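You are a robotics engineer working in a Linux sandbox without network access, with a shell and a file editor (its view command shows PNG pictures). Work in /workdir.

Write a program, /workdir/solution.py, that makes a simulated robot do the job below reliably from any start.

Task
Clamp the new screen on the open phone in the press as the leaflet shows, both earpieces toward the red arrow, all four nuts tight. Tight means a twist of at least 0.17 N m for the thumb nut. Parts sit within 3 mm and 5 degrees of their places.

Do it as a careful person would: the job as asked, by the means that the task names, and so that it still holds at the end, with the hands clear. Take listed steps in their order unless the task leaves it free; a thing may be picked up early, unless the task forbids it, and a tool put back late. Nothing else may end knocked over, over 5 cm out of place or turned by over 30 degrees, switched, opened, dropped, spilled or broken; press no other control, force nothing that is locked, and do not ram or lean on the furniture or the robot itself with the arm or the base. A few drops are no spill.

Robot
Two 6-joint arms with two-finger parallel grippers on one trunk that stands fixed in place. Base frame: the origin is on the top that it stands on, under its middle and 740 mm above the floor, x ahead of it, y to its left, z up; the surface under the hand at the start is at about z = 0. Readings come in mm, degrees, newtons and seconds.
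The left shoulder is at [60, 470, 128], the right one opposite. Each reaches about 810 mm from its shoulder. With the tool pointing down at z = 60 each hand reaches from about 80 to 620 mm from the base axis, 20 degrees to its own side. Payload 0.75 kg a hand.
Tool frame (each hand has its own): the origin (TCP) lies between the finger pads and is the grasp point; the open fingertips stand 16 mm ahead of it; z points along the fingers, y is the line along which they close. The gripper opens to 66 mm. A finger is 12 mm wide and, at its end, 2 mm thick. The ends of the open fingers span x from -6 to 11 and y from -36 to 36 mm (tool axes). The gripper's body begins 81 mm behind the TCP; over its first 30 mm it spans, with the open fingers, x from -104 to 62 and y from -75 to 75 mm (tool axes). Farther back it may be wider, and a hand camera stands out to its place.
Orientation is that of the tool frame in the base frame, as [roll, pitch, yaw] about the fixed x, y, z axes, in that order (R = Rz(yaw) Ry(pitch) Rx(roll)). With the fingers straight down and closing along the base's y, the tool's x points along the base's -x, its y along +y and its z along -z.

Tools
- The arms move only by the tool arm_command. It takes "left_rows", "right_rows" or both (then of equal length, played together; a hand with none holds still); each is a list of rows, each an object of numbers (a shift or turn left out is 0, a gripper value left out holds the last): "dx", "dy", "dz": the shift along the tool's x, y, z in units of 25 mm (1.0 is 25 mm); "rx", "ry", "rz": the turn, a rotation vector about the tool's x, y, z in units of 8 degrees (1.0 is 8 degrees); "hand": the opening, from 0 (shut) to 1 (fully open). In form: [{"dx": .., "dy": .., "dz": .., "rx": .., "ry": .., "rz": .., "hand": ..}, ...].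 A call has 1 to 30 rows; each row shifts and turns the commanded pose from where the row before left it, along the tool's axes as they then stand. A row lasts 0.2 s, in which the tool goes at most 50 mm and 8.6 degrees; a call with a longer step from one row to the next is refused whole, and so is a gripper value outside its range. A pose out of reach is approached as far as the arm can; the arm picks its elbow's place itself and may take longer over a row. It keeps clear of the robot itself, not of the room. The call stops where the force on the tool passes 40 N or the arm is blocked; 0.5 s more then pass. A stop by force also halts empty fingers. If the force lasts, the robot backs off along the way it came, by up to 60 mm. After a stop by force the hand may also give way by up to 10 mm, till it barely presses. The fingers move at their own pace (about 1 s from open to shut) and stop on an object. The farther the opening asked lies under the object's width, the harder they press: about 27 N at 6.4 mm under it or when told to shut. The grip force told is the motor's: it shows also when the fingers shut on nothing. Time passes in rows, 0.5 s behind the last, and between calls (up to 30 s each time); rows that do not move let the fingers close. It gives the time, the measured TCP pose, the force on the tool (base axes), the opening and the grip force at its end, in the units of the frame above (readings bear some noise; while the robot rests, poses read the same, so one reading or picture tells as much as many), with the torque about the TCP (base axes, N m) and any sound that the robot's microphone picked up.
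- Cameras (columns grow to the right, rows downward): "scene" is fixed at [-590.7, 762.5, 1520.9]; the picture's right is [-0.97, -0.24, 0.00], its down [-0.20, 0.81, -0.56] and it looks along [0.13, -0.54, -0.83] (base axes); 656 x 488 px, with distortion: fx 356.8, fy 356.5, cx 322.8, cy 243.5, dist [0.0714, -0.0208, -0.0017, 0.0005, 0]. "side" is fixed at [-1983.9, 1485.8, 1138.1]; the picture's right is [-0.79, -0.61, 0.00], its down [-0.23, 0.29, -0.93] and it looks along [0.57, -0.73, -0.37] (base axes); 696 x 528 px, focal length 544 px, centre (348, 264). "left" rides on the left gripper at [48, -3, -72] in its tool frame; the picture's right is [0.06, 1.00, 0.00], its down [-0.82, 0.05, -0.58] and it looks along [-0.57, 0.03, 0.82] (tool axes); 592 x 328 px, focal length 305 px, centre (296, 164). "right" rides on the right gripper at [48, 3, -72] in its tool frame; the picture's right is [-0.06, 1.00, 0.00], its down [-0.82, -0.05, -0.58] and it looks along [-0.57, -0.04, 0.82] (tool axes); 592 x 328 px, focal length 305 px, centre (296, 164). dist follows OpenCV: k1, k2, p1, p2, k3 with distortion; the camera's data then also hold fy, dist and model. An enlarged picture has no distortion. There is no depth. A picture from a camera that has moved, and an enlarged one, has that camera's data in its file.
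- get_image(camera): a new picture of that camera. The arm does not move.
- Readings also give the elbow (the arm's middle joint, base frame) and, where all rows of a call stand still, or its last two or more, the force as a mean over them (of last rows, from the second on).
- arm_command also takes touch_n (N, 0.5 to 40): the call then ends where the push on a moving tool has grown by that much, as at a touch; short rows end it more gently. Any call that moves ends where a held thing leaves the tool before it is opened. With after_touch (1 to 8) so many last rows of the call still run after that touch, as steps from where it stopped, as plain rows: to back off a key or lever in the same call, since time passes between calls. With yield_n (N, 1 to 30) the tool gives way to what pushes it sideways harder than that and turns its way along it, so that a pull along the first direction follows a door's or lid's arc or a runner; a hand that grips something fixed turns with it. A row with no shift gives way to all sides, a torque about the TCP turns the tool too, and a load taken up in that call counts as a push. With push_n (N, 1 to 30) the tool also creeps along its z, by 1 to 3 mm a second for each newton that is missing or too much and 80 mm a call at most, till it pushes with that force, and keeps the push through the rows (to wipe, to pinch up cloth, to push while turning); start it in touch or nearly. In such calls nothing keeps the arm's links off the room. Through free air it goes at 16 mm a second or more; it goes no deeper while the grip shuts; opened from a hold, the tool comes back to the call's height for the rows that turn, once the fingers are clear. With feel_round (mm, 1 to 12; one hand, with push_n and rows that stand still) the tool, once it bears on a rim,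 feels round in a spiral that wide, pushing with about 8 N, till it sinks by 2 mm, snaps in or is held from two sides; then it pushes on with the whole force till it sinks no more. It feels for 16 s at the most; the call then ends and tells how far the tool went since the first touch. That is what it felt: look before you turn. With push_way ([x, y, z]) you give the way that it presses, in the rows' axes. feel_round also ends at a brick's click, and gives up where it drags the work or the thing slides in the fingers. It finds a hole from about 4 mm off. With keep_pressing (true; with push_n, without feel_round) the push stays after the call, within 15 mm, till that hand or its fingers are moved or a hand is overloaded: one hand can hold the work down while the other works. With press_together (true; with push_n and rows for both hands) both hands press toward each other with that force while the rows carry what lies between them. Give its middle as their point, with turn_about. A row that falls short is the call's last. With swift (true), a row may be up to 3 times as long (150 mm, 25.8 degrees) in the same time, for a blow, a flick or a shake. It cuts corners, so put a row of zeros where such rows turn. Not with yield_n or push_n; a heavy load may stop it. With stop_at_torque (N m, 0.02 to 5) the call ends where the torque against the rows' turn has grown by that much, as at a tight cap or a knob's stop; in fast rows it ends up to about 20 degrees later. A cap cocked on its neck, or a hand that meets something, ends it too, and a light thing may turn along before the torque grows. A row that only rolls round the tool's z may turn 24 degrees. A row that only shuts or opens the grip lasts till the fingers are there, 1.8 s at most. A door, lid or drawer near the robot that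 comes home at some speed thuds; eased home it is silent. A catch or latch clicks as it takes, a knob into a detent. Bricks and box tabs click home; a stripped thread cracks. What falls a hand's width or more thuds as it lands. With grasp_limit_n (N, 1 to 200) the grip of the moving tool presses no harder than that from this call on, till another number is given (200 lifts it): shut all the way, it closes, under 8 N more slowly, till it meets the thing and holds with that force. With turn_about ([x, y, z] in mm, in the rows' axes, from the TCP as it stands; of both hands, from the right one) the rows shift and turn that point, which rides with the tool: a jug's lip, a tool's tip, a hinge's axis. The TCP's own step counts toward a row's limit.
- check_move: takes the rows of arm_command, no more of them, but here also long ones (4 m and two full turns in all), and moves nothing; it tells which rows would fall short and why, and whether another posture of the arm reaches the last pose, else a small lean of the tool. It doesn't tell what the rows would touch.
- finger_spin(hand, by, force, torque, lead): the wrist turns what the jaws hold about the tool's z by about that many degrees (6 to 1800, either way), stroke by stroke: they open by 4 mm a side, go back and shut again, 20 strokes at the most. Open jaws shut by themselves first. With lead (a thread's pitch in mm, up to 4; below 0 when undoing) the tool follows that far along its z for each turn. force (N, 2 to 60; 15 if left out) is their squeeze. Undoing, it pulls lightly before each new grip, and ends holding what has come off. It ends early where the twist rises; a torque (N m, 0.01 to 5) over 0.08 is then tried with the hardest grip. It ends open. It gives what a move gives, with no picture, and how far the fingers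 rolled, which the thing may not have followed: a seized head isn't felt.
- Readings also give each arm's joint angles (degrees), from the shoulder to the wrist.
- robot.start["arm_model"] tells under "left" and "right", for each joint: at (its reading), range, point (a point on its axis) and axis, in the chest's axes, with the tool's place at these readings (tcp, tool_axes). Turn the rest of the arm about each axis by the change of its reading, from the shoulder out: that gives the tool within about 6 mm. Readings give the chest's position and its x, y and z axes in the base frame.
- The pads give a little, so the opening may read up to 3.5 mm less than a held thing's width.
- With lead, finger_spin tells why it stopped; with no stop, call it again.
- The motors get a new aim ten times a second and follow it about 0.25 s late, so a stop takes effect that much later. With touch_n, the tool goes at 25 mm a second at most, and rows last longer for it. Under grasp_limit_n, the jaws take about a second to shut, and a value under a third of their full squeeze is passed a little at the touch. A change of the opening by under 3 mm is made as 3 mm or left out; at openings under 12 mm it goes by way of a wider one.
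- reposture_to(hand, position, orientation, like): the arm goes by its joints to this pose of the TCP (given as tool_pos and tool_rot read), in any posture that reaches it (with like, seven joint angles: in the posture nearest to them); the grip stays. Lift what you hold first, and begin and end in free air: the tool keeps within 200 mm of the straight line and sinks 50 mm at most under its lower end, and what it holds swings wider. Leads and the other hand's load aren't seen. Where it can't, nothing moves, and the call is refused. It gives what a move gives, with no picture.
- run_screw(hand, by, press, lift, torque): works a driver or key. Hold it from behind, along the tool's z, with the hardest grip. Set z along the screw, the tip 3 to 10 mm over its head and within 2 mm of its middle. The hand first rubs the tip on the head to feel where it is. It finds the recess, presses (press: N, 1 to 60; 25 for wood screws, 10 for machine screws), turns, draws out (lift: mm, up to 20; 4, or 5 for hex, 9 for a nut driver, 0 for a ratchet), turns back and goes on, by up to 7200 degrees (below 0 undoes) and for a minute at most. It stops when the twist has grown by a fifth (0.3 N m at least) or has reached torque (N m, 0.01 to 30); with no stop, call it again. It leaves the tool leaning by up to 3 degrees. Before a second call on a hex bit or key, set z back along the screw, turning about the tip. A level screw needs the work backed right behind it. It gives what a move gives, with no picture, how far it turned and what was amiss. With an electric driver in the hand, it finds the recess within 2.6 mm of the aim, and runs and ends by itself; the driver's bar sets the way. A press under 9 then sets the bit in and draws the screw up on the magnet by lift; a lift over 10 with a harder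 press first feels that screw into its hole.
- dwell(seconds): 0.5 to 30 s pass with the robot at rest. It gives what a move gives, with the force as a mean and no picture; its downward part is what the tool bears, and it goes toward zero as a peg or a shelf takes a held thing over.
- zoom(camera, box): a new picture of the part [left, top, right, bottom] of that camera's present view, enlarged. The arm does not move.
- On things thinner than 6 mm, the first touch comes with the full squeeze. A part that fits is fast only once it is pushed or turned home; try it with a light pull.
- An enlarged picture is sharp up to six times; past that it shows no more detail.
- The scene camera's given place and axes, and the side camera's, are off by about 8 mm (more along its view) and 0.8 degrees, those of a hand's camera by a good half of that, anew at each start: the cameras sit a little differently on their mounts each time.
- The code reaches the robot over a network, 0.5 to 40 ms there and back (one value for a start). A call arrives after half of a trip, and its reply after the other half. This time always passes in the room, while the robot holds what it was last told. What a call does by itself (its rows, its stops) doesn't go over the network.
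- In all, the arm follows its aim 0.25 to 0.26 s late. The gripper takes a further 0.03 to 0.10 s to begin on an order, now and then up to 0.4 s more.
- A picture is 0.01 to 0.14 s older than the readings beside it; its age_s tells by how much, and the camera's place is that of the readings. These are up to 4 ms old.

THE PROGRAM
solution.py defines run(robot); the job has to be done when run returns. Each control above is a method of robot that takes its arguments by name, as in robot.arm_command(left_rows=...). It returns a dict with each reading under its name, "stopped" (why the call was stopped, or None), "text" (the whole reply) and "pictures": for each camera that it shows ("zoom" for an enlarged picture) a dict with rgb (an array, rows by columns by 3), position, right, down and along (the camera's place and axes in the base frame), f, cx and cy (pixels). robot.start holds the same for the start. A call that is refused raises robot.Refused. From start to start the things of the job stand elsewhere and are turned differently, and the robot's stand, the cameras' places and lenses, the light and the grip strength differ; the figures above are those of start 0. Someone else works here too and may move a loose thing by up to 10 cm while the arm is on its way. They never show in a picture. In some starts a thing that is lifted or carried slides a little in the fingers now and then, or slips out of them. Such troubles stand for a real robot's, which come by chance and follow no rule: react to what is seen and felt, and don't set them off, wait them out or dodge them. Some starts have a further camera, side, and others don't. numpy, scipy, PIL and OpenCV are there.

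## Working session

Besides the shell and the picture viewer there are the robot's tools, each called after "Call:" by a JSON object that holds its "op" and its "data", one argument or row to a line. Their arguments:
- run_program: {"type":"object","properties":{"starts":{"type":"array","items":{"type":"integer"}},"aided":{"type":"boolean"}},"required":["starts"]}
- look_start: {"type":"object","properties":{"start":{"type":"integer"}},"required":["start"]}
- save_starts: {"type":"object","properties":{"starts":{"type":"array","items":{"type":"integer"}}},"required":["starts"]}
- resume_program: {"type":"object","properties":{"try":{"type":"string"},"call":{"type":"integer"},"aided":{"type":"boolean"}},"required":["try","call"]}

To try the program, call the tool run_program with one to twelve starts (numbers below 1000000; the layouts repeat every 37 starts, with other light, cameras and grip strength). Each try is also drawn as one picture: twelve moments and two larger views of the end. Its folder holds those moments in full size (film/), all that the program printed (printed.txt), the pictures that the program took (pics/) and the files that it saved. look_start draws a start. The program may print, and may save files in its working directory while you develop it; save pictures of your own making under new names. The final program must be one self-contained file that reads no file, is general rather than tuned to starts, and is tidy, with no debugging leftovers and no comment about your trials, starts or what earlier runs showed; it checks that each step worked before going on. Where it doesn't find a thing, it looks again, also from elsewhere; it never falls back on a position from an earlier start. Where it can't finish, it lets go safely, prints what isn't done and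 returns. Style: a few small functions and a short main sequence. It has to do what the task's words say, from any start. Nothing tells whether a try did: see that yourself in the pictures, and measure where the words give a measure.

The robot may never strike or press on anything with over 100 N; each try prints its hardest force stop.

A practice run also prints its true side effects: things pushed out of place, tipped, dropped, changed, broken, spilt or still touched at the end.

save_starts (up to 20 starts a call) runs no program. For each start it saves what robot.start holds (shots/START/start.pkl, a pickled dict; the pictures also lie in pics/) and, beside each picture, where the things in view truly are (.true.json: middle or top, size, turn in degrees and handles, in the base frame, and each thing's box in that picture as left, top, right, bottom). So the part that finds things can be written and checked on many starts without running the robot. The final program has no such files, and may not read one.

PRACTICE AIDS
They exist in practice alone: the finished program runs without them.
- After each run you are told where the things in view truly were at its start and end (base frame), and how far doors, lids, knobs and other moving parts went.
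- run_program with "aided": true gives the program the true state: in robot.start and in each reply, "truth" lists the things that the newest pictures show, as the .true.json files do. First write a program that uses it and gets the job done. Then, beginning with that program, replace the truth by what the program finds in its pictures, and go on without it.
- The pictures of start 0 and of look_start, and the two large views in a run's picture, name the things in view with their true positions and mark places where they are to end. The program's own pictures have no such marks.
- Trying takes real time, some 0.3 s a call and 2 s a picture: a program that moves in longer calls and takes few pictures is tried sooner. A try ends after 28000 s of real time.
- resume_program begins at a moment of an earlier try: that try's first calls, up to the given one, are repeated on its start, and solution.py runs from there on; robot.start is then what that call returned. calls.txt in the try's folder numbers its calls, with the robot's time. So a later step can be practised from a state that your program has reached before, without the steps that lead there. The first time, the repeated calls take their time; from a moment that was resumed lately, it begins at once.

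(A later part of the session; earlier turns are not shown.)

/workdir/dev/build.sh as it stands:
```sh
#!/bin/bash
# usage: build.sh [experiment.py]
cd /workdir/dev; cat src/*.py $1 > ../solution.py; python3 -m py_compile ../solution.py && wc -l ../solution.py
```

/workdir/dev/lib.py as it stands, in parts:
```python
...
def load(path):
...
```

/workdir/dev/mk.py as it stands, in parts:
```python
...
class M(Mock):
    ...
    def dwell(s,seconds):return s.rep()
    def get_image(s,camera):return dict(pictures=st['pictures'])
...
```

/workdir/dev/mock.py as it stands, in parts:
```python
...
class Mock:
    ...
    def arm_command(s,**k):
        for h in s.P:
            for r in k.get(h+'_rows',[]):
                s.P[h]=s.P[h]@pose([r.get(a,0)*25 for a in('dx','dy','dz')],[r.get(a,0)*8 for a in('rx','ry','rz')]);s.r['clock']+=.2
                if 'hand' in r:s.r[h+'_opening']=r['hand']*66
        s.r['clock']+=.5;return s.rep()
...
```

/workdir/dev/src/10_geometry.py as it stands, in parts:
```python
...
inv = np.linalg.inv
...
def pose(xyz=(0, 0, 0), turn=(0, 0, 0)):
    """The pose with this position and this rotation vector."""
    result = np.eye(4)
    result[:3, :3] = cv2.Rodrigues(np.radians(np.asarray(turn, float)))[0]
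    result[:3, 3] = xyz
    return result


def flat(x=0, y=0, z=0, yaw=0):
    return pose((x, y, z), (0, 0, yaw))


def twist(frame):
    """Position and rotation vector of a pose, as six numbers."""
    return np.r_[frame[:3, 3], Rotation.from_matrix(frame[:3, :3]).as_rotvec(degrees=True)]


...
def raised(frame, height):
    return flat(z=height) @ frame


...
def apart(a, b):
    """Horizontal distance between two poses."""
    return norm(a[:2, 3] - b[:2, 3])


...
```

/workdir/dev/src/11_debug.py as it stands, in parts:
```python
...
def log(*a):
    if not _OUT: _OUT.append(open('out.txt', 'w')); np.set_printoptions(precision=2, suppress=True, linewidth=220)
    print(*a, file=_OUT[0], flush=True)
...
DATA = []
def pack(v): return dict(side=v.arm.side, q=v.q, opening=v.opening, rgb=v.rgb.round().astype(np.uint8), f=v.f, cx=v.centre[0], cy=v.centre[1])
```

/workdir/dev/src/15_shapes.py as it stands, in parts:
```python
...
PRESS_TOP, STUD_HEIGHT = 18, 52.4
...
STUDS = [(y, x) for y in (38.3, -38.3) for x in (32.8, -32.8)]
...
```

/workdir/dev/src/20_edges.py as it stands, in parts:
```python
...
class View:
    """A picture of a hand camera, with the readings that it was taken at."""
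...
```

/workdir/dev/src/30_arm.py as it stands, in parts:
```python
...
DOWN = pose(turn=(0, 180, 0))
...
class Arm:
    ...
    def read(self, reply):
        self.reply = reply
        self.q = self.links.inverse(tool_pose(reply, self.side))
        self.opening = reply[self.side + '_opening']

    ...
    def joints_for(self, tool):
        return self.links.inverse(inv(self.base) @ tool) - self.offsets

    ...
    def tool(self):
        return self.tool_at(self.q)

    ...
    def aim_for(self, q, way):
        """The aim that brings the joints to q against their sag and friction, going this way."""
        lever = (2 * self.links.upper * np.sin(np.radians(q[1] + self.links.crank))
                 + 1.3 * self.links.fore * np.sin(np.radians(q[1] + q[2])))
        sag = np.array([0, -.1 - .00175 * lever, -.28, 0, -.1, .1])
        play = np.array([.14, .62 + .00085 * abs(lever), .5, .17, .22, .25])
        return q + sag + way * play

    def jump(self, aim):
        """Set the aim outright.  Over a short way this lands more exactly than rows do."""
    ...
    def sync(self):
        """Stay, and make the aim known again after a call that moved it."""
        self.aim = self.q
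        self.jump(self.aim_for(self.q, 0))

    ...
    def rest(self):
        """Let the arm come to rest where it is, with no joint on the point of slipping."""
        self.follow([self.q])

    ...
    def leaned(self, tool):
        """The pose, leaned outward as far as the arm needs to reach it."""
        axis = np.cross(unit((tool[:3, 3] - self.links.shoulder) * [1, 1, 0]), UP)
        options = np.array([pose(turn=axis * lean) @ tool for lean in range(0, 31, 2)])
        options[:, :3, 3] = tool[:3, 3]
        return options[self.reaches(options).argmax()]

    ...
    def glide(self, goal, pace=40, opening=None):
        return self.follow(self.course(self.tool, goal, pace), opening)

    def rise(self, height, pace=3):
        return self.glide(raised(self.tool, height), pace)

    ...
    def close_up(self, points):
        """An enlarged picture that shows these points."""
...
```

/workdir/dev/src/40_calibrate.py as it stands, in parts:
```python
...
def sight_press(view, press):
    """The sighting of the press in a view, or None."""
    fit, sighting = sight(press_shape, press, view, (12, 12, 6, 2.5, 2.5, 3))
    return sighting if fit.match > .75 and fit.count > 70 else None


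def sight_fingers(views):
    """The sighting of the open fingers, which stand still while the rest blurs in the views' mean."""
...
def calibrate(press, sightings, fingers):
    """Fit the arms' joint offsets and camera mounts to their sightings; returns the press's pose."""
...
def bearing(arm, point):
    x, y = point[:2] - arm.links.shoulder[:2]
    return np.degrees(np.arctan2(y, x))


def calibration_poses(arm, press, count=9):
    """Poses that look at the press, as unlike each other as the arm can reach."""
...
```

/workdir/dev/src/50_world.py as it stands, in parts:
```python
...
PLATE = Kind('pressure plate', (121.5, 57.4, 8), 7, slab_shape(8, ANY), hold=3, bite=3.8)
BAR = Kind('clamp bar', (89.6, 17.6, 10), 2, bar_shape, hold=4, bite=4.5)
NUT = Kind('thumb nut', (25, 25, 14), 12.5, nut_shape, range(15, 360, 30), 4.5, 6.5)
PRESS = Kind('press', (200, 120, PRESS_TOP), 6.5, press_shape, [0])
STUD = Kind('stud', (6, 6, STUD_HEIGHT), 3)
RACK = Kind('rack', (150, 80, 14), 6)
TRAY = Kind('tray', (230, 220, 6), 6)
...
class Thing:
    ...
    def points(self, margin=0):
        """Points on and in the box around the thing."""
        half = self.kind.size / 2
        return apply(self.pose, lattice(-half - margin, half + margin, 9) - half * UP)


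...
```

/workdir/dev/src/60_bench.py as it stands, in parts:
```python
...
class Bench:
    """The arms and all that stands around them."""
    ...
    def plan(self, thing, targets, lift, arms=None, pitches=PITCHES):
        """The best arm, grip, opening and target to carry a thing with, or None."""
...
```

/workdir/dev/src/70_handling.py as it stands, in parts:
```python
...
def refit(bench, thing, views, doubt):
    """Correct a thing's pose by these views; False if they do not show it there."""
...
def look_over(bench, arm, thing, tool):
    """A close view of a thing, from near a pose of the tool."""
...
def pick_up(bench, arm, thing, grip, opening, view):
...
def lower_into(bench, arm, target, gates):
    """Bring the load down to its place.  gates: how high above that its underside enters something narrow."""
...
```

```bash
cd /workdir/runs; for s in 18 6 4 8 12 14 16 19; do echo "== $s"; grep -h "TROUBLE\|STOP\|REFUSED\|Trouble:" 016_start$s/out.txt | cut -c1-150 | sort | uniq -c | head -8; done; grep -h -m12 -A1 SPIN 016_start16/out.txt | cut -c1-330 | head -24
```

```text
== 18
      1 STOP stopped in row 3 (right hand): the force on the tool passed its limit at 40 N (the readings are from after the stop); the commanded pose is now t
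      2 TROUBLE no plan thumb nut
      1 TROUBLE not seen
      1 TROUBLE the pressure plate is not where it was
== 6
      1 TROUBLE not seen
      1 TROUBLE the pressure plate is not where it was
      2 TROUBLE the thumb nut is not where it was
== 4
      1 <run_path>.Trouble: the pressure plate is no longer in the fingers
      1 TROUBLE the pressure plate is no longer in the fingers
== 8
      1 <run_path>.Trouble: the pressure plate is no longer in the fingers
      1 JUMP STOP stopped (right hand): the held thing left the tool; the commanded pose is now the measured one stopped (right hand): the held thing left the
      1 TROUBLE the pressure plate is no longer in the fingers
== 12
      4 TROUBLE no plan thumb nut
== 14
      8 TROUBLE no plan thumb nut
== 16
      2 TROUBLE no plan clamp bar
      2 TROUBLE no plan thumb nut
      1 TROUBLE the thumb nut is not where it was
== 19
      8 TROUBLE no plan thumb nut
      1 TROUBLE not seen
      1 TROUBLE the clamp bar is not where it was
  SPIN the arm has no room for the strokes fingers rolled: 165.0 | strokes: 5 | stopped: the arm has no room for the strokes [1.14 1.   9.43] 687.1
  refit thumb nut [ 0.98  0.28 -4.96 -0.49  2.01  3.45] z 81.5 0.71 37
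  SPIN the arm has no room for the strokes fingers rolled: 103.0 | strokes: 4 | stopped: the arm has no room for the strokes [ 0.59 -0.49 10.43] 725.6
  refit thumb nut [ 1.46  0.36 -3.46  1.09  0.43 -2.31] z 84.0 0.5 25
  SPIN the arm has no room for the strokes fingers rolled: 127.0 | strokes: 4 | stopped: the arm has no room for the strokes [ 0.39 -0.13  4.54] 764.0
  refit thumb nut [-0.31 -0.16 -0.9  -1.66  1.61 -5.14] z 80.7 0.76 37
  SPIN the arm has no room for the strokes fingers rolled: 42.0 | strokes: 4 | stopped: the arm has no room for the strokes [ 0.26 -0.51  1.26] 800.9
  refit thumb nut [ -0.51  -0.06   2.5   -1.69   2.2  -11.59] z 80.7 0.77 37
  SPIN the arm has no room for the strokes fingers rolled: 24.0 | strokes: 3 | stopped: the arm has no room for the strokes [-1.08 -0.54  0.96] 827.8
  refit thumb nut [ -1.5   -0.4    2.71  -3.02   1.43 -13.2 ] z 80.6 0.62 30
  SPIN the arm has no room for the strokes fingers rolled: 34.0 | strokes: 3 | stopped: the arm has no room for the strokes [-2.   -0.71 -3.42] 863.2
  refit thumb nut [-1.91 -0.19  7.31 -2.14  1.34  1.83] z 80.9 0.47 21
  SPIN the arm has no room for the strokes fingers rolled: 22.0 | strokes: 3 | stopped: the arm has no room for the strokes [-1.44 -1.03 -7.58] 890.4
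  refit thumb nut [ -1.52  -0.24  11.15  -3.44   1.86 -10.  ] z 80.5 0.59 26
--
  SPIN the arm has no room for the strokes fingers rolled: 163.0 | strokes: 5 | stopped: the arm has no room for the strokes [-0.83  1.58  9.58] 968.2
  refit thumb nut [-0.63  1.41 -4.73  0.14 -0.91 -9.15] z 81.8 0.78 39
  SPIN the arm has no room for the strokes fingers rolled: 3.0 | strokes: 3 | stopped: the arm has no room for the strokes [-1.28  2.33  8.73] 995.6
  refit thumb nut [-0.97  2.21 -4.09  0.71 -1.58 -8.96] z 81.6 0.64 32
  SPIN the arm has no room for the strokes fingers rolled: 3.0 | strokes: 3 | stopped: the arm has no room for the strokes [-2.51  1.8  12.83] 1025.0
  refit thumb nut [-0.95  2.25 -8.08  0.07 -2.24 -3.7 ] z 81.8 0.78 40
  SPIN the arm has no room for the strokes fingers rolled: 3.0 | strokes: 3 | stopped: the arm has no room for the strokes [-1.72  2.4  11.41] 1051.5
  refit thumb nut [-0.14  3.76 -2.99  2.55  0.19  3.87] z 85.3 0.29 15
  SPIN the arm has no room for the strokes fingers rolled: 3.0 | strokes: 3 | stopped: the arm has no room for the strokes [-1.88  3.22  8.62] 1079.9
```

```bash
cd /workdir/runs; for s in 18 6 12; do echo "== $s"; grep -h "SPIN\|PICK thumb" 016_start$s/out.txt | sed 's/SPIN.*fingers rolled/rolled/' | cut -c1-170 | head -17; done; grep -B12 -m1 SPIN 016_start16/out.txt | cut -c1-200
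```

```text
== 18
PICK thumb nut right 614.4
  rolled: 150.0 | strokes: 2 [ 0.79 -1.22 51.22] 685.3
  rolled: 0.0 | strokes: 0 | stopped: the jaws are shut, and hold nothing [ 0.78 -1.21 51.69] 691.8
  rolled: 0.0 | strokes: 0 | stopped: the jaws are shut, and hold nothing [ 0.58 -1.34 51.88] 695.2
  rolled: 0.0 | strokes: 0 | stopped: the jaws are shut, and hold nothing [ 0.39 -1.46 52.29] 698.7
  rolled: 0.0 | strokes: 0 | stopped: the jaws are shut, and hold nothing [ 0.53 -1.44 52.48] 702.2
  rolled: 0.0 | strokes: 0 | stopped: the jaws are shut, and hold nothing [ 0.53 -1.44 52.68] 705.6
  rolled: 0.0 | strokes: 0 | stopped: the jaws are shut, and hold nothing [ 0.78 -1.57 53.05] 709.1
PICK thumb nut right 716.1
  rolled: 153.0 | strokes: 5 | stopped: the arm has no room for the strokes [-0.97  0.37  9.33] 787.0
  rolled: 3.0 | strokes: 3 | stopped: the arm has no room for the strokes [-0.23 -0.45 10.03] 816.1
  rolled: 3.0 | strokes: 3 | stopped: the arm has no room for the strokes [-0.55 -0.5  10.34] 844.3
  rolled: 3.0 | strokes: 3 | stopped: the arm has no room for the strokes [-1.19 -0.25 10.26] 872.2
  rolled: 3.0 | strokes: 3 | stopped: the arm has no room for the strokes [-1.35  0.17  8.12] 901.5
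  rolled: 3.0 | strokes: 3 | stopped: the arm has no room for the strokes [-1.3   0.09  3.82] 936.7
  rolled: 3.0 | strokes: 3 | stopped: the arm has no room for the strokes [-1.91  0.89  3.38] 964.3
PICK thumb nut right 971.4
== 6
PICK thumb nut right 655.0
  rolled: 249.0 | strokes: 7 [-0.22 -2.54  9.72] 744.0
  rolled: 66.0 | strokes: 3 | stopped: the arm has no room for the strokes [ 0.52 -3.51  9.52] 782.3
  rolled: 361.0 | strokes: 5 [-0.52 -2.74 10.78] 845.1
  rolled: 14.0 | strokes: 3 | stopped: the arm has no room for the strokes [-1.24 -4.81 10.06] 875.3
  rolled: 55.0 | strokes: 2 [ 0.76 -2.49 26.4 ] 932.0
  rolled: 0.0 | strokes: 0 | stopped: the jaws are shut, and hold nothing [ 0.55 -2.36 27.28] 937.4
  rolled: 0.0 | strokes: 0 | stopped: the jaws are shut, and hold nothing [ 0.28 -2.76 27.81] 941.0
PICK thumb nut right 948.1
  rolled: 334.0 | strokes: 7 [-0.08 -0.26  6.83] 1037.6
  rolled: 360.0 | strokes: 5 [ 3.47  1.82 12.19] 1110.0
  rolled: 3.0 | strokes: 3 [ -0.19   9.7  -11.59] 1183.2
  rolled: 3.0 | strokes: 3 | stopped: the arm has no room for the strokes [  4.18   6.31 -10.85] 1210.3
  rolled: 3.0 | strokes: 3 | stopped: the arm has no room for the strokes [  6.02   6.1  -10.76] 1235.4
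  rolled: 61.0 | strokes: 2 [10.03  3.36 -9.57] 1300.4
  rolled: 37.0 | strokes: 3 [  8.93   7.42 -10.  ] 1376.8
PICK thumb nut right 1383.7
== 12
PICK thumb nut right 697.4
  rolled: 153.0 | strokes: 5 | stopped: the arm has no room for the strokes [0.02 0.04 4.93] 750.5
  rolled: 3.0 | strokes: 3 | stopped: the arm has no room for the strokes [-0.36  0.73  2.95] 785.1
  rolled: 249.0 | strokes: 5 [-0.14  0.32 -1.44] 846.0
  rolled: 60.0 | strokes: 1 | stopped: the grip shut on nothing [ -4.64   4.93 -12.17] 906.0
  rolled: 22.0 | strokes: 2 | stopped: the grip shut on nothing [-6.83 10.41 -9.88] 946.3
  rolled: 0.0 | strokes: 0 | stopped: the jaws are shut, and hold nothing [-7.49 11.46 -9.83] 949.8
  rolled: 0.0 | strokes: 0 | stopped: the grip shut on nothing [-21.78   9.58  -8.93] 966.6
PICK thumb nut right 973.2
  rolled: 162.0 | strokes: 4 | stopped: the grip shut on nothing [-1.29 -1.5  15.95] 1056.1
  rolled: 0.0 | strokes: 0 | stopped: the jaws are shut, and hold nothing [-1.19 -1.45 16.16] 1059.6
  rolled: 0.0 | strokes: 0 | stopped: the jaws are shut, and hold nothing [-1.05 -1.49 16.46] 1063.0
  rolled: 0.0 | strokes: 0 | stopped: the jaws are shut, and hold nothing [-0.68 -1.52 16.77] 1066.5
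  rolled: 0.0 | strokes: 0 | stopped: the jaws are shut, and hold nothing [-0.48 -1.65 17.38] 1070.0
  rolled: 0.0 | strokes: 0 | stopped: the jaws are shut, and hold nothing [-0.32 -1.56 17.86] 1073.5
  rolled: 0.0 | strokes: 0 | stopped: the jaws are shut, and hold nothing [-0.19 -1.37 18.77] 1077.0
PICK thumb nut left 621.5
  refit thumb nut [-0.04  0.13  0.51 -0.08 -0.07 -0.32] z 14.0 0.77 49
  grip [   0.     0.     5.4   -0.    -0.  -165. ] 37.0 [-64.  45.  61.  -1.  74. -50.] [-76.  38.  61.  -1.  81.   2.]
  refit thumb nut [-0.07  0.04 -0.05  0.38  0.64 -0.05] z 14.0 0.78 100
   hover [ 0.35  0.04 -0.49] lag [ 0.01  0.16 -0.19  0.07  0.16  0.05] bias [-0.02 -0.2  -0.12 -0.2   0.04 -0.09]
   sink 7.2 [-0.14  0.25 -1.13] [2.0, -4.3, 5.6]
   sink 0.0 [-0.42  0.56 -0.56] [1.6, -5.3, 5.3]
  shut 22.0 [ 0.32 -0.96  0.15]
  hold [-0.96  0.06  0.16  0.02  1.13  8.44] 0.96 44 opening 22.0
   hover [ 0.14 -0.38  0.48] lag [-0.02  0.07 -0.22  0.05  0.13 -0.3 ] bias [-0.02 -0.18 -0.06 -0.2   0.03 -0.09]
   sink 3.5 [-0.28 -0.57  0.2 ] [1.2, -4.9, 5.8]
   sink 0.0 [-0.17 -0.07 -2.31] [0.6, -6.3, 12.0]
  SPIN the arm has no room for the strokes fingers rolled: 165.0 | strokes: 5 | stopped: the arm has no room for the strokes [1.14 1.   9.43] 687.1
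```

```bash
cd /workdir/runs; for s in 18 6 4 8 12 14 16 19; do echo "== $s: $(awk '/^PICK/{printf "%s%s ",(n?"h" h "g" g "|":""),substr($2,1,3);h=0;g="";n=1} /hover/{h++} /gate/{g=g ($3=="True"?"+":"-")} END{print "h" h "g" g}' 016_start$s/out.txt)"; done; awk '/PICK pressure/{p=1} p' 016_start8/out.txt | cut -c1-130 | head -24;  awk '/PICK clamp/{p=1} p' 016_start14/out.txt | cut -c1-130 | head -60 | grep -v "sink"
```

```text
== 18: gui h5g+|gui h5g+|gui h3g+|gui h2g+|bed h3g++|pho h2g++|scr h5g++|pad h2g++|pre h0g|pre h0g|cla h5g+|cla h3g+|thu h3g|thu h5g|thu h5g
== 6: gui h4g+|gui h3g+|gui h3g++|gui h2g+|bed h5g++|pho h4g++|scr h5g++|pad h6g++|pre h0g|pre h0g|cla h3g++|cla h3g+|thu h2g|thu h2g|thu h0g|thu h0g|thu h4g
== 4: gui h6g+|gui h3g+|gui h3g+|gui h3g+|bed h3g++|pho h2g++|scr h5g++|pad h2g++|pre h1g--
== 8: gui h7g+|gui h5g+|gui h3g+|gui h2g+|bed h4g++|pho h4g++|scr h6g++|pad h7g++|pre h6g--
== 12: gui h3g+|gui h3g+|gui h3g+|gui h2g+|bed h6g+-++|pho h5g++|scr h4g++|pad h2g++|pre h5g+-+-++|cla h2g+|cla h3g+|thu h2g|thu h5g
== 14: gui h5g+|gui h5g+|gui h2g+|gui h2g+|bed h4g++|pho h5g+-++|scr h6g+-++|pad h2g++|pre h3g++|cla h2g+|cla h4g+
== 16: gui h4g+|gui h4g+|gui h4g+|gui h5g+|bed h4g++|pho h2g++|scr h4g++|pad h2g++|pre h3g++|cla h4g+|thu h0g|thu h2g|thu h3g|thu h5g
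== 19: gui h5g+|gui h4g+|gui h3g+|gui h3g+|bed h8g++++|pho h13g+-+++-++|scr h14g+++++|pad h5g+-++|pre h6g+-++|cla h5g+|cla h0g|cla h0g
PICK pressure plate right 311.3
  refit pressure plate [ 0.34  2.63 -1.65 -0.04 -0.31 -0.11] z 6.4 0.99 90
  grip [ 1.5  0.  11.1  0.  -0.   0. ] 66 [ 36.  17. 111.  -5.  53. -37.] [ 55.  38.  65.  -5.  79. -37.]
  refit pressure plate [-0.77  0.2   1.03  0.31 -0.12 -0.16] z 7.4 0.88 149
   hover [ 0.02 -0.68 -0.03] lag [ 0.07 -0.01  0.02 -0.36  0.07 -0.06] bias [-0.03 -0.04 -0.28  0.08  0.2  -0.09]
   sink 4.9 [ 0.56 -0.73 -0.17] [2.1, 0.7, 6.3]
   sink 0.0 [-0.33 -1.04 -0.15] [1.3, 0.5, 6.8]
  shut 57.4 [ 0.26  1.33 -0.13]
  hold [ 0.66 -0.07 -0.4   0.42 -0.45 -0.61] 0.94 60 opening 57.4
JUMP STOP stopped (right hand): the held thing left the tool; the commanded pose is now the measured one stopped (right hand): the
   hover [ -5.67   3.26 -10.46] lag [ 0.4   0.86  0.49  0.73 -0.55  0.71] bias [-0.03 -0.08 -0.18  0.08  0.11 -0.09]
   hover [ 6.19 -3.25 10.59] lag [-0.43 -0.84 -0.56 -0.76  0.62 -0.98] bias [ 0.32  0.69  0.25  0.7  -0.38  0.55]
   hover [ 1.71 -0.47  4.37] lag [-0.01 -0.1  -0.67 -0.41  0.65 -0.16] bias [ 0.11  0.27 -0.02  0.32 -0.07  0.06]
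   hover [ 1.62 -0.84  4.34] lag [-0.13 -0.37 -0.19 -0.16  0.25 -0.28] bias [ 0.1   0.22 -0.36  0.12  0.25 -0.03]
   hover [ 0.1  -0.49 -0.36] lag [-0.    0.04 -0.   -0.09  0.08 -0.13] bias [ 0.04  0.04 -0.45  0.04  0.38 -0.17]
   sink 3.9 [ 0.69 -0.38  1.1 ] [3.1, 4.0, 4.9]
   sink 0.0 [ 0.36 -0.49 -0.66] [2.9, 1.5, 5.2]
TROUBLE the pressure plate is no longer in the fingers
Traceback (most recent call last):
  File "solution.py", line 1002, in run
    try: job(b)
         ~~~^^^
  File "solution.py", line 1017, in job
    gates=[STUD_HEIGHT-z,32-z];z+=k.size[2];tryit(b,k,np.array([b.press@flat(z=z)]),gates)
PICK clamp bar left 540.4
  refit clamp bar [-0.22  3.04 -2.52 -0.38  1.21 -0.73] z 7.5 0.92 121
  grip [ -1.5   0.   10.9   0.   -0.  180. ] 29.6 [-53.  34.  80.  -3.  68.  54.] [-68.  26.  83.  -2.  74. -68.]
  refit clamp bar [ 0.19 -0.07  0.62 -0.27 -0.12 -0.01] z 8.1 0.82 186
   hover [-0.14  0.22  0.75] lag [ 0.14 -0.2   0.2  -0.37 -0.14  0.33] bias [-0.08 -0.15 -0.17  0.09  0.18 -0.15]
  shut 16.9 [ 0.28  0.37 -0.65]
  hold [ 0.45 -0.03 -1.31  0.04  0.69 -0.03] 0.84 62 opening 16.9
   hover [ 0.32 -0.17  0.55] lag [ 0.09  0.06 -0.21 -0.14  0.2   0.2 ] bias [-0.08 -0.25  0.01  0.09 -0.02 -0.15]
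  hold [ 0.02  0.04 -0.07  0.06  0.11 -0.08] 0.85 63 opening 16.9
  gate 17.4 True [-0.22 -0.02 12.61]
  refit clamp bar [ 3.01 -0.97  0.79 -0.51 -4.55 -0.16] z 75.1 0.66 57
DONE clamp bar True [ 2.21  0.19 12.08  0.14 -4.32 -0.19] 632.2
PICK clamp bar right 593.7
  refit clamp bar [-4.01  4.39 -0.46  0.04 -0.67 -0.57] z 9.5 0.83 109
  grip [ 1.5  0.   7.9  0.  -0.   0. ] 29.6 [ 30. -21. 156.  -0.  46.  -5.] [69. 24. 87. -1. 71. 66.]
  refit clamp bar [ 0.03 -0.11  0.63 -0.39  0.38 -0.07] z 10.2 0.75 174
   hover [-0.48 -1.4  -1.02] lag [-0.27  0.04  0.23 -0.07 -0.16 -0.53] bias [ 0.03 -0.22 -0.37  0.05  0.26 -0.08]
   hover [-0.58 -0.49 -0.2 ] lag [-0.14 -0.19  0.19  0.1  -0.07 -0.11] bias [-0.21 -0.18 -0.16 -0.02  0.12 -0.56]
  shut 20.0 [0.28 0.06 0.1 ]
  hold [ 0.  0.  0. -0. -0.  0.] 0.0 0 opening 20.0
   hover [-1.66  0.48 -0.87] lag [ 0.27  0.18 -0.11 -0.12  0.16  0.42] bias [-0.21 -0.28 -0.06 -0.02  0.01 -0.56]
   hover [ 0.11  0.19 -0.01] lag [-0.15  0.02 -0.03  0.32 -0.02 -0.13] bias [ 0.03 -0.12 -0.16 -0.13  0.15 -0.18]
  hold [ 2.6  -0.14  0.68 -0.01  2.92  1.12] 0.08 7 opening 20.0
  gate 17.4 True [-0.28  0.32 11.82]
  refit clamp bar [ 0.03  1.04  0.02  0.01 -0.04  0.59] z 62.2 0.02 2
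DONE clamp bar False [-1.3   0.4  -0.77 -0.05  0.01  0.07] 680.0
TROUBLE no plan thumb nut
TROUBLE no plan thumb nut
TROUBLE no plan thumb nut
TROUBLE no plan thumb nut
TROUBLE no plan thumb nut
TROUBLE no plan thumb nut
TROUBLE no plan thumb nut
TROUBLE no plan thumb nut
```

```bash
cd /workdir/dev; grep -n " 697.4 s" ../runs/016_start12/calls.txt; cat > mkres.py <<'E'
# usage: mkres.py RUN exp.py  -> writes res.py: state of that run + experiment
import sys,pickle,numpy as np
D=pickle.load(open(f'../runs/{sys.argv[1]}/log.pkl','rb'))
def plain(x):
    if isinstance(x,np.ndarray):return x.tolist()
    if isinstance(x,dict):return {k:plain(v) for k,v in x.items()}
    if isinstance(x,(list,tuple)):return [plain(v) for v in x]
    return x.item() if isinstance(x,np.generic) else x
st=plain({k:v for k,v in D['start'].items() if k not in('text',)})
open('res.py','w').write(f'\nSTATE={dict(start=st,cal=plain(D["cal"]),press=plain(D["press"]))!r}\n'+open('e7.py').read()+'''
def resumed(robot):
    class R:
        start=STATE['start'];Refused=robot.Refused
        def __getattr__(s,n):return getattr(robot,n)
    for p in R.start['pictures'].values():p['rgb']=np.zeros((328,592,3),np.uint8)
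    b=Bench(R());now=robot.dwell(seconds=.5);press=b.press=np.array(STATE['press'])
    for a in b.arms:
        a.offsets,a.mount,a.base=map(np.array,STATE['cal'][a.side]);a.read(now);a.sync()
    b.fixtures+=[Thing(PRESS,press),Thing(RACK,press@flat(-225,-110,-4)),Thing(TRAY,press@flat(255,-40,-12))]+[Thing(STUD,press@flat(*at,STUD_HEIGHT)) for at in STUDS]
    b.dump=lambda:pickle.dump(dict(start=STATE['start'],data=DATA,press=press,cal={a.side:(a.offsets,a.mount,a.base) for a in b.arms}),open('log.pkl','wb'))
    return b
'''+open(sys.argv[2]).read())
print(D['start']['arm_model']['right']['range'],D['press'][:3,3])
E
cat > e8.py <<'E'
def tz(arm): return -arm.reply[arm.side+'_ft_torque'][2]
def screw(b,arm,target,rate):
    def cmd(rows,**k): arm.read(b.robot.arm_command(**{arm.side+'_rows':rows},**k))
    def state(tag): log('  ',tag,'q6 %.0f'%arm.q[5],'tq',tz(arm),'pos',(inv(target)@arm.tool@flat(z=5.4))[:3,3],'op',arm.opening,'F',arm.reply[arm.side+'_contact_force'],arm.reply['clock'],(arm.reply['stopped'] or '')[:110])
    hi=arm.links.limits[1][5]-10;lo=arm.links.limits[0][5]+10;total=0;seat=raised(target@inv(arm.hold),0);state('start')
    def place(depth,q6):
        q=arm.joints_for(raised(seat,depth));q[5]=q6;return q
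    def regrip(depth,back):
        cmd([dict(hand=.5)]);q=place(depth,arm.q[5]);arm.jump(arm.aim_for(q,np.sign(q-arm.q)*(abs(q-arm.q)>.1)))
        n=int(np.ceil(back/23.9));cmd([dict(rz=-back/n/8)]*n);cmd([dict(hand=0)]);state('regrip')
    for n in range(9):
        q0=arm.q[5];span=hi-q0;k=int(np.ceil(span/rate));cmd([dict(rz=span/k/8)]*k,stop_at_torque=.1);total+=arm.q[5]-q0;state('stroke %.0f'%total)
        if arm.reply['stopped']:break
        regrip(max(4.5-total/360,0),30*int((arm.q[5]-lo)/30))
    regrip(0,30*int((arm.q[5]-lo)/30))
    for n in range(30):
        cmd([dict(rz=.75)]);state('creep')
        if tz(arm)>.42:break
    regrip(0,30)
    for n in range(5):
        cmd([dict(rz=.25)]);state('again')
        if tz(arm)>.42:break
    cmd([dict(hand=.5)]);arm.sync()
def run(robot):
    b=resumed(robot)
    b.things=[Thing(NUT,flat(x,y,14,a)) for x,y,a in((262,-169,114),(352,-112,-114),(163,-237,12),(186,-378,79))]
    b.fixtures+=[Thing(PLATE,b.press@flat(z=34))]+[Thing(BAR,b.press@flat(x,0,44,90)) for x in(38.3,-38.3)]
    T=[b.press@flat(*at,58) for at in STUDS]
    try:
      for thing,rate in zip(list(b.things),(23.9,23.9,12,12)):
        P=b.plan(thing,np.array(T),18,pitches=(0,))
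        if not P:log('no plan');continue
        arm=P[0];v=look_over(b,arm,thing,thing.pose@P[1]);refit(b,thing,[v],(5,5,3,2,2,10));arm,grip,opening,target=b.plan(thing,np.array(T),18,[arm],(0,))
        T=[u for u in T if apart(u,target)>5];pick_up(b,arm,thing,grip,opening,v);lower_into(b,arm,target,[8.4]);screw(b,arm,target,rate)
        thing.pose=target;arm.load=None;arm.rise(12);arm.glide(arm.leaned(raised(arm.tool,40)),15,66);refit(b,thing,[arm.close_up(thing.points(10))],(1,1,3,1,1,15));log('DONE',twist(inv(target)@thing.pose))
    except Exception as e:
        import traceback;log(traceback.format_exc())
    b.dump()
E
python mkres.py 016_start12 e8.py; ./build.sh res.py
```

```text
723:723 697.4 s arm_command
724:724 697.4 s zoom
[[-175.0, 175.0], [-104.0, 70.0], [0.0, 0.0], [2.0, 178.0], [-175.0, 175.0], [-105.0, 126.0], [-175.0, 175.0]] [217.96555045  -4.60245543  18.        ]
1075 ../solution.py
```

Call:
{"op": "resume_program", "data": {
  "try": "016_start12",
  "call": 724
}}

```text
start 12: the program ran to its end; ended at 1306 s after 464 calls; force stops 0; side effects: none; picture: runs/017_start12/film.png
truly, at the start (base frame, mm): press bed middle [253.0, 327.0, 18.0], turned -6.0 degrees; open phone middle [181.0, 212.0, 18.0], turned -90.0 degrees; new screen middle [258.0, 214.0, 15.0], turned -90.0 degrees; press pad middle [336.0, 214.0, 18.0], turned -90.0 degrees; pressure plate middle [53.0, -124.0, 4.0], turned -134.0 degrees; guide pin middle [348.0, -174.0, 26.0], turned 90.0 degrees; guide pin middle [348.0, -212.0, 26.0], turned 90.0 degrees; guide pin middle [348.0, -250.0, 26.0], turned 90.0 degrees; guide pin middle [348.0, -288.0, 26.0], turned 90.0 degrees; clamp bar middle [306.0, 7.0, 5.0], turned 0.0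 degrees; clamp bar middle [499.0, -307.0, 5.0], turned -165.0 degrees; thumb nut middle [262.0, -169.0, 7.0], turned 114.0 degrees; thumb nut middle [352.0, -112.0, 7.0], turned -114.0 degrees; leaflet middle [487.0, -6.0, 133.0], turned -90.0 degrees
truly, at the end (base frame, mm): press bed middle [219.0, -6.0, 21.0], turned -90.0 degrees; open phone middle [217.0, -8.0, 29.0], turned -90.0 degrees; new screen middle [218.0, -8.0, 35.0], turned -89.0 degrees; press pad middle [219.0, -7.0, 40.0], turned -90.0 degrees; pressure plate middle [217.0, -6.0, 48.0], turned -90.0 degrees; guide pin middle [203.0, 61.0, 28.0], turned 129.0 degrees; clamp bar middle [218.0, 32.0, 57.0], turned 89.0 degrees; clamp bar middle [219.0, -43.0, 57.0], turned -90.0 degrees; thumb nut middle [185.0, -44.0, 69.0], turned -155.0 degrees; thumb nut middle [185.0, 32.0, 69.0], turned 156.0 degrees; thumb nut middle [251.0, 32.0, 71.0], turned -176.0 degrees; thumb nut middle [251.0, -44.0, 69.0], turned 20.0 degrees; leaflet middle [487.0, -6.0, 133.0], turned -90.0 degrees
```

```bash
cd /workdir/runs/017_start12; grep -v "hover\|sink\|refit" out.txt | sed 's/stopped in row/row/; s/(right hand)//' | cut -c1-150 | head -84
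```

```text
  shut 22.8 [-0.83  0.85  0.4 ]
  hold [-0.81 -0.06  0.56  0.44  0.86  0.49] 0.83 40 opening 22.8
   start q6 -1 tq 0.06 pos [-0.12  0.83  7.34] op 22.3 F [3.0, 8.6, 14.9] 731.3 
   stroke 166 q6 164 tq 0.02 pos [ 0.67 -1.01  6.33] op 22.3 F [3.4, 10.7, 11.7] 734.0 
   regrip q6 -135 tq -0.06 pos [1.62 1.91 5.7 ] op 24.0 F [-3.5, -7.1, 0.1] 739.7 
   stroke 465 q6 164 tq -0.04 pos [-0.79  1.27  5.54] op 23.8 F [0.7, 0.4, -0.1] 743.6 
   regrip q6 -135 tq 0.08 pos [1.89 2.75 2.68] op 22.3 F [-0.8, 3.1, -0.5] 749.6 
   stroke 764 q6 164 tq -0.12 pos [-1.3   2.25  2.5 ] op 22.3 F [-1.0, -3.3, -0.7] 754.4 
   regrip q6 -135 tq 0.02 pos [0.82 0.13 2.54] op 23.8 F [-4.7, -14.0, 0.5] 760.0 
   stroke 1063 q6 165 tq -0.1 pos [-0.15  0.22  1.98] op 23.7 F [-1.7, -10.6, -0.4] 764.4 
   regrip q6 -135 tq 0.04 pos [1.34 1.33 3.13] op 23.2 F [2.8, 17.3, 0.1] 770.1 
   stroke 1363 q6 165 tq -0.12 pos [-0.82  2.18  3.2 ] op 22.3 F [2.6, 8.3, 1.1] 775.2 
   regrip q6 -135 tq -0.01 pos [-0.25 -1.4   0.82] op 23.6 F [-4.0, -10.0, 0.1] 780.9 
   stroke 1662 q6 164 tq 0.01 pos [ 0.99 -1.39  0.14] op 23.2 F [-3.9, -12.4, 1.2] 786.0 
   regrip q6 -135 tq -0.01 pos [2.08 3.16 1.62] op 22.8 F [-0.3, 6.8, -0.9] 791.7 
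   stroke 1962 q6 165 tq -0.09 pos [-1.41  3.    1.79] op 22.3 F [2.8, 11.6, 0.0] 796.5 
   regrip q6 -135 tq 0.03 pos [ 0.22 -0.54  0.52] op 23.8 F [-2.6, -10.3, 2.1] 802.2 
   stroke 2261 q6 165 tq -0.07 pos [ 0.26 -0.62 -0.49] op 23.7 F [-1.2, -7.1, 0.7] 807.4 
   regrip q6 -135 tq 0.04 pos [1.45 1.49 1.75] op 22.3 F [2.0, 13.3, -0.7] 813.5 
   stroke 2448 q6 51 tq 0.06 pos [ 0.26 -0.04  1.86] op 22.6 F [-2.2, -2.5, 5.6] 817.7 row 9 : the torque grew by the amount asked; the commanded pose
   regrip q6 -159 tq 0.02 pos [ 0.39  0.47 -0.17] op 23.2 F [-5.4, -16.4, -0.3] 822.5 
   creep q6 -153 tq -0.04 pos [ 0.47  0.28 -0.17] op 22.9 F [-1.5, -4.8, 3.3] 823.2 
   creep q6 -147 tq -0.02 pos [ 0.48  0.06 -0.27] op 22.6 F [-0.7, -0.7, 3.7] 824.0 
   creep q6 -141 tq -0.05 pos [ 0.52 -0.04 -0.26] op 22.5 F [-1.7, -0.6, 7.0] 824.7 
   creep q6 -135 tq -0.04 pos [ 0.51 -0.04 -0.37] op 22.3 F [-4.5, -4.0, 11.6] 825.4 
   creep q6 -129 tq -0.03 pos [ 0.49 -0.19 -0.55] op 22.3 F [-3.3, -4.9, 11.1] 826.1 
   creep q6 -123 tq -0.02 pos [ 0.4  -0.23 -0.55] op 22.3 F [-1.2, -0.8, 1.4] 826.8 
   creep q6 -117 tq -0.07 pos [ 0.39 -0.24 -0.66] op 22.3 F [0.5, -0.2, -0.9] 827.5 
   creep q6 -111 tq -0.06 pos [ 0.44 -0.32 -0.66] op 22.3 F [-1.0, -0.7, 0.0] 828.2 
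   creep q6 -105 tq -0.09 pos [ 0.43 -0.32 -0.76] op 22.3 F [-2.5, -1.8, 10.7] 828.9 
   creep q6 -99 tq -0.03 pos [ 0.44 -0.32 -0.86] op 22.3 F [-1.6, 0.7, 0.4] 829.6 
   creep q6 -93 tq -0.08 pos [ 0.35 -0.37 -0.96] op 22.3 F [-0.8, -1.7, 0.6] 830.3 
   creep q6 -87 tq -0.08 pos [ 0.35 -0.36 -0.97] op 22.3 F [-1.7, -2.0, 2.9] 831.0 
   creep q6 -82 tq -0.38 pos [ 0.08 -0.5  -1.08] op 22.5 F [-1.8, -5.9, 10.2] 831.8 
   creep q6 -76 tq -0.37 pos [-0.98 -0.46 -0.96] op 23.1 F [-1.7, -6.3, -0.1] 832.5 
   creep q6 -70 tq -0.37 pos [-2.26 -0.41 -1.24] op 23.6 F [-0.2, -3.1, 10.6] 833.2 
   creep q6 -64 tq -0.26 pos [-3.44  0.55 -1.47] op 23.2 F [1.5, 3.6, 8.6] 833.9 
   creep q6 -57 tq -0.2 pos [-4.37  1.65 -1.49] op 22.5 F [0.0, -5.0, 3.3] 834.6 
   creep q6 -52 tq -0.37 pos [-4.95  2.6  -1.51] op 21.9 F [-1.8, -11.9, 13.0] 835.3 
   creep q6 -46 tq -0.41 pos [-5.71  2.99 -1.93] op 21.9 F [-1.0, -10.3, 5.8] 836.0 
   creep q6 -40 tq -0.34 pos [-6.09  4.18 -1.85] op 21.3 F [-0.7, -7.0, 14.9] 836.7 
   creep q6 -34 tq -0.49 pos [-6.54  5.67 -2.16] op 20.7 F [-2.3, -16.7, 11.7] 837.4 
   creep q6 -28 tq -0.35 pos [-6.33  7.32 -1.98] op 18.9 F [-2.0, -14.0, 5.4] 838.1 
   creep q6 -22 tq -0.3 pos [-5.89  8.45 -2.24] op 17.8 F [-2.3, -9.8, 14.4] 838.8 
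   creep q6 -16 tq -0.48 pos [-5.29  9.26 -2.55] op 17.7 F [-4.5, -19.8, 6.2] 839.5 
   creep q6 -11 tq -0.62 pos [-4.73 10.15 -2.93] op 17.6 F [-5.7, -23.3, 6.9] 840.2 
   creep q6 -3 tq -0.2 pos [-3.82 11.79 -2.99] op 16.1 F [-10.4, -31.4, 1.2] 841.0 
   creep q6 3 tq -0.12 pos [-2.26 12.79 -2.96] op 14.1 F [-9.4, -25.4, 16.8] 841.7 
   creep q6 9 tq -0.21 pos [-0.62 13.85 -2.84] op 12.6 F [-8.1, -20.5, 14.0] 842.4 
   creep q6 15 tq -0.28 pos [ 0.25 14.77 -3.11] op 11.5 F [-9.6, -22.9, 19.6] 843.1 
   creep q6 20 tq -0.3 pos [ 1.47 15.33 -3.07] op 10.5 F [-12.4, -32.6, 8.7] 843.8 
   regrip q6 -9 tq 0.02 pos [ 0.38 -0.58  3.71] op 23.7 F [2.4, 10.5, -2.0] 847.5 
   again q6 -7 tq -0.12 pos [ 0.42 -0.65  3.88] op 23.7 F [3.7, 17.9, -0.5] 848.2 
   again q6 -6 tq -0.5 pos [ 0.36 -0.56  3.88] op 23.7 F [0.7, 5.4, -1.7] 848.9 
   again q6 -4 tq -0.42 pos [ 0.37 -0.55  3.97] op 23.8 F [1.0, 4.5, -2.8] 849.6 
   again q6 -1 tq -0.1 pos [ 0.39 -0.57  3.9 ] op 23.8 F [1.2, 7.7, -3.1] 850.3 
   again q6 1 tq -0.05 pos [ 0.35 -0.53  4.04] op 23.8 F [2.5, 9.6, -2.5] 851.2 
DONE [ 0.27 -0.44 -0.17 -0.2  -0.16  5.38]
  shut 22.6 [-0.54  0.86 -0.22]
  hold [-0.13 -0.32  0.08 -0.09  1.24 -1.46] 0.72 34 opening 22.6
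   start q6 3 tq 0.03 pos [-0.68  0.37  5.96] op 22.3 F [3.4, 11.4, 12.2] 886.7 
   stroke 161 q6 165 tq -0.0 pos [1.01 0.14 5.06] op 22.3 F [2.9, 11.4, 14.4] 889.8 
   regrip q6 -135 tq 0.04 pos [0.05 0.39 3.54] op 23.7 F [1.7, 6.8, 1.2] 895.6 
   stroke 461 q6 165 tq -0.01 pos [-0.13  0.1   3.11] op 23.2 F [0.7, 7.0, -0.6] 901.1 
   regrip q6 -135 tq 0.04 pos [0.36 0.18 3.72] op 23.8 F [0.3, 8.1, 0.8] 906.8 
   stroke 760 q6 164 tq -0.02 pos [0.36 0.3  3.11] op 23.8 F [1.2, 5.8, -0.5] 911.9 
   regrip q6 -135 tq -0.02 pos [-0.52  1.66  3.58] op 22.3 F [1.3, 1.6, 0.1] 917.5 
   stroke 1059 q6 164 tq -0.03 pos [-0.94  0.16  3.1 ] op 22.2 F [1.5, 8.9, 1.2] 922.6 
   regrip q6 -135 tq 0.08 pos [ 0.28  0.   -0.51] op 23.8 F [0.7, 2.3, 6.4] 928.3 
   stroke 1358 q6 164 tq -0.03 pos [ 0.42  0.31 -0.96] op 23.7 F [-0.7, -8.8, 0.4] 931.8 
   regrip q6 -135 tq 0.12 pos [-0.25  1.68  4.18] op 22.8 F [5.1, 16.9, -0.1] 937.5 
   stroke 1657 q6 164 tq -0.03 pos [-1.09  0.29  4.24] op 22.3 F [4.5, 17.5, 0.3] 942.6 
   regrip q6 -135 tq -0.02 pos [-0.4   0.93 -1.13] op 23.6 F [-4.8, -22.8, -0.2] 948.2 
   stroke 1956 q6 164 tq 0.05 pos [-1.03 -0.26 -2.09] op 23.1 F [0.7, -0.5, 3.2] 953.4 
   regrip q6 -135 tq -0.0 pos [ 0.34 -0.16  0.91] op 23.8 F [-0.6, 1.6, -4.1] 959.0 
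   stroke 2256 q6 164 tq -0.15 pos [0.66 0.15 0.88] op 22.5 F [5.3, 18.1, -0.2] 965.4 
   regrip q6 -136 tq -0.08 pos [-0.31  1.32 -1.41] op 23.8 F [-1.1, -7.8, 4.0] 971.0 
   stroke 2339 q6 -53 tq 0.17 pos [ 3.07  2.91 -2.38] op 22.3 F [1.6, 4.2, 5.3] 973.2 row 5 : the torque grew by the amount asked; the commanded pose 
   regrip q6 -143 tq 0.01 pos [ 0.76 -0.27  0.49] op 22.8 F [4.2, 17.9, 1.2] 977.5 
   creep q6 -138 tq -0.16 pos [ 0.65 -0.36  0.6 ] op 22.3 F [4.3, 18.8, -0.3] 978.3 
   creep q6 -132 tq -0.08 pos [ 0.65 -0.56  0.59] op 22.3 F [2.7, 9.8, -0.7] 979.0 
   creep q6 -126 tq -0.21 pos [ 0.54 -0.66  0.61] op 22.3 F [0.5, 6.9, 0.6] 979.7 
   creep q6 -120 tq -0.07 pos [ 0.45 -0.75  0.69] op 22.3 F [4.3, 10.4, -11.2] 980.5 
   creep q6 -114 tq -0.08 pos [ 0.63 -0.96  0.82] op 22.3 F [1.0, 5.5, -0.7] 981.2 
```

```bash
cd /workdir/runs/017_start12; awk '/^   (creep|again)/{printf "%s ", $5; next} /stroke/{printf "S%s(%s)%s ",$2,$6,(/grew/?"!":"");next} /regrip/{printf "r ";next} /DONE/{print; print ""}' out.txt | cut -c1-700; grep -c . out.txt; grep -i "sound\|crack\|click" out.txt | head -3; cat printed.txt | head -5
```

```text
S166(0.02) r S465(-0.04) r S764(-0.12) r S1063(-0.1) r S1363(-0.12) r S1662(0.01) r S1962(-0.09) r S2261(-0.07) r S2448(0.06)! r -0.04 -0.02 -0.05 -0.04 -0.03 -0.02 -0.07 -0.06 -0.09 -0.03 -0.08 -0.08 -0.38 -0.37 -0.37 -0.26 -0.2 -0.37 -0.41 -0.34 -0.49 -0.35 -0.3 -0.48 -0.62 -0.2 -0.12 -0.21 -0.28 -0.3 r -0.12 -0.5 -0.42 -0.1 -0.05 DONE [ 0.27 -0.44 -0.17 -0.2  -0.16  5.38]

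S161(-0.0) r S461(-0.01) r S760(-0.02) r S1059(-0.03) r S1358(-0.03) r S1657(-0.03) r S1956(0.05) r S2256(-0.15) r S2339(0.17)! r -0.16 -0.08 -0.21 -0.07 -0.08 -0.03 -0.27 -0.09 -0.31 -0.43 -0.45 -0.4 -0.19 -0.21 -0.24 -0.38 -0.41 -0.24 -0.29 -0.2 -0.58 -0.57 -0.31 -0.37 -0.24 -0.38 0.07 -0.03 -0.0 -0.01 r -0.15 -0.13 -0.12 -0.08 -0.03 DONE [ 0.34  0.38 -0.21  0.04 -0.08 -3.25]

S169(-0.08) r S469(-0.05) r S768(-0.12) r S1068(-0.04) r S1119(0.02)! r -0.09 -0.1 -0.07 -0.11 -0.11 -0.13 -0.13 -0.11 -0.1 -0.13 -0.12 -0.14 -0.09 -0.15 -0.12 -0.16 -0.14 -0.14 -0.14 -0.13 -0.11 -0.1 -0.09 -0.09 -0.08 -0.03 -0.06 -0.05 -0.03 -0.05 r -0.14 -0.02 -0.03 -0.03 -0.01 DONE [ 0.06 -0.73  2.52  0.09  0.03  4.5 ]

S172(0.03) r S472(-0.09) r S771(-0.03) r S1070(-0.01) r S1370(-0.09) r S1670(0.01) r S1969(-0.12) r S2142(0.1)! r -0.16 -0.1 -0.15 -0.17 -0.18 -0.23 -0.2 -0.2 -0.3 -0.24 -0.26 -0.24 -0.27 -0.26 -0.27 -0.3 -0.3 -0.27 -0.11 -0.19 -0.33 -0.33 -0.3 -0.41 -0.38 -0.44 -0.45 -0.46 -0.45 -0.41 r -0.23 -0.08 -0.15 -0.09 -0.15 DONE [-0.02 -0.03  0.07  0.07 -0.06 -9.73]

261
```

```bash
cd /workdir/dev; cat > e9.py <<'E'

def run(robot):
    T=list(robot.start['truth']);c=np.array([t for t in T if t['name']=='new screen'][0]['centre'])*[1,1,0]+[-41,-219,18]
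    b=Bench(robot);press=flat(*c,90);F={};sv=[];cv=[]
    def pic(a):
        a.rest();r=robot.get_image(camera=a.side)
        for t in r['truth']:
            if not any(t['name']==u['name'] and t['centre']==u['centre'] for u in T):T.append(t)
        return View(a,r['pictures'][a.side])
    for a in b.arms:a.sync();a.glide(a.home)
    for a,sg in zip(b.arms,(-1,1)):
        vs=[];p=np.array([270,-270 if sg<0 else 170,240])
        for yaw in (150,90,30,-30,-90,-150):
            a.glide(flat(*p,bearing(a,p)-sg*yaw)@DOWN);vs.append(pic(a))
        sv+=vs
        for g in calibration_poses(a,press)[::-sg]:
            a.glide(g);v=pic(a);vs.append(v);cv.append(v)
        F[a]=sight_fingers(vs);log('fingers',F[a] is not None,a.reply['clock'])
        a.glide(raised(a.tool,30));a.glide(a.home)
    for n in range(2):
        S={a:[s for v in cv if v.arm is a for s in [sight_press(v,press)] if s] for a in b.arms};log([len(s) for s in S.values()])
        try: press=calibrate(press,S,F)
        except Exception as e: log('ERR',e)
        for v in cv:v.place()
    pickle.dump(dict(start={k:(v if k!='pictures' else {c:{x:y for x,y in p.items() if x!='rgb'} for c,p in v.items()}) for k,v in robot.start.items()},sv=[pack(v) for v in sv],cv=[pack(v) for v in cv],truth=T,press=press,
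        cal={a.side:(a.offsets,a.mount,a.base) for a in b.arms}),open('log.pkl','wb'))
E
./build.sh e9.py
```

```text
973 ../solution.py
```

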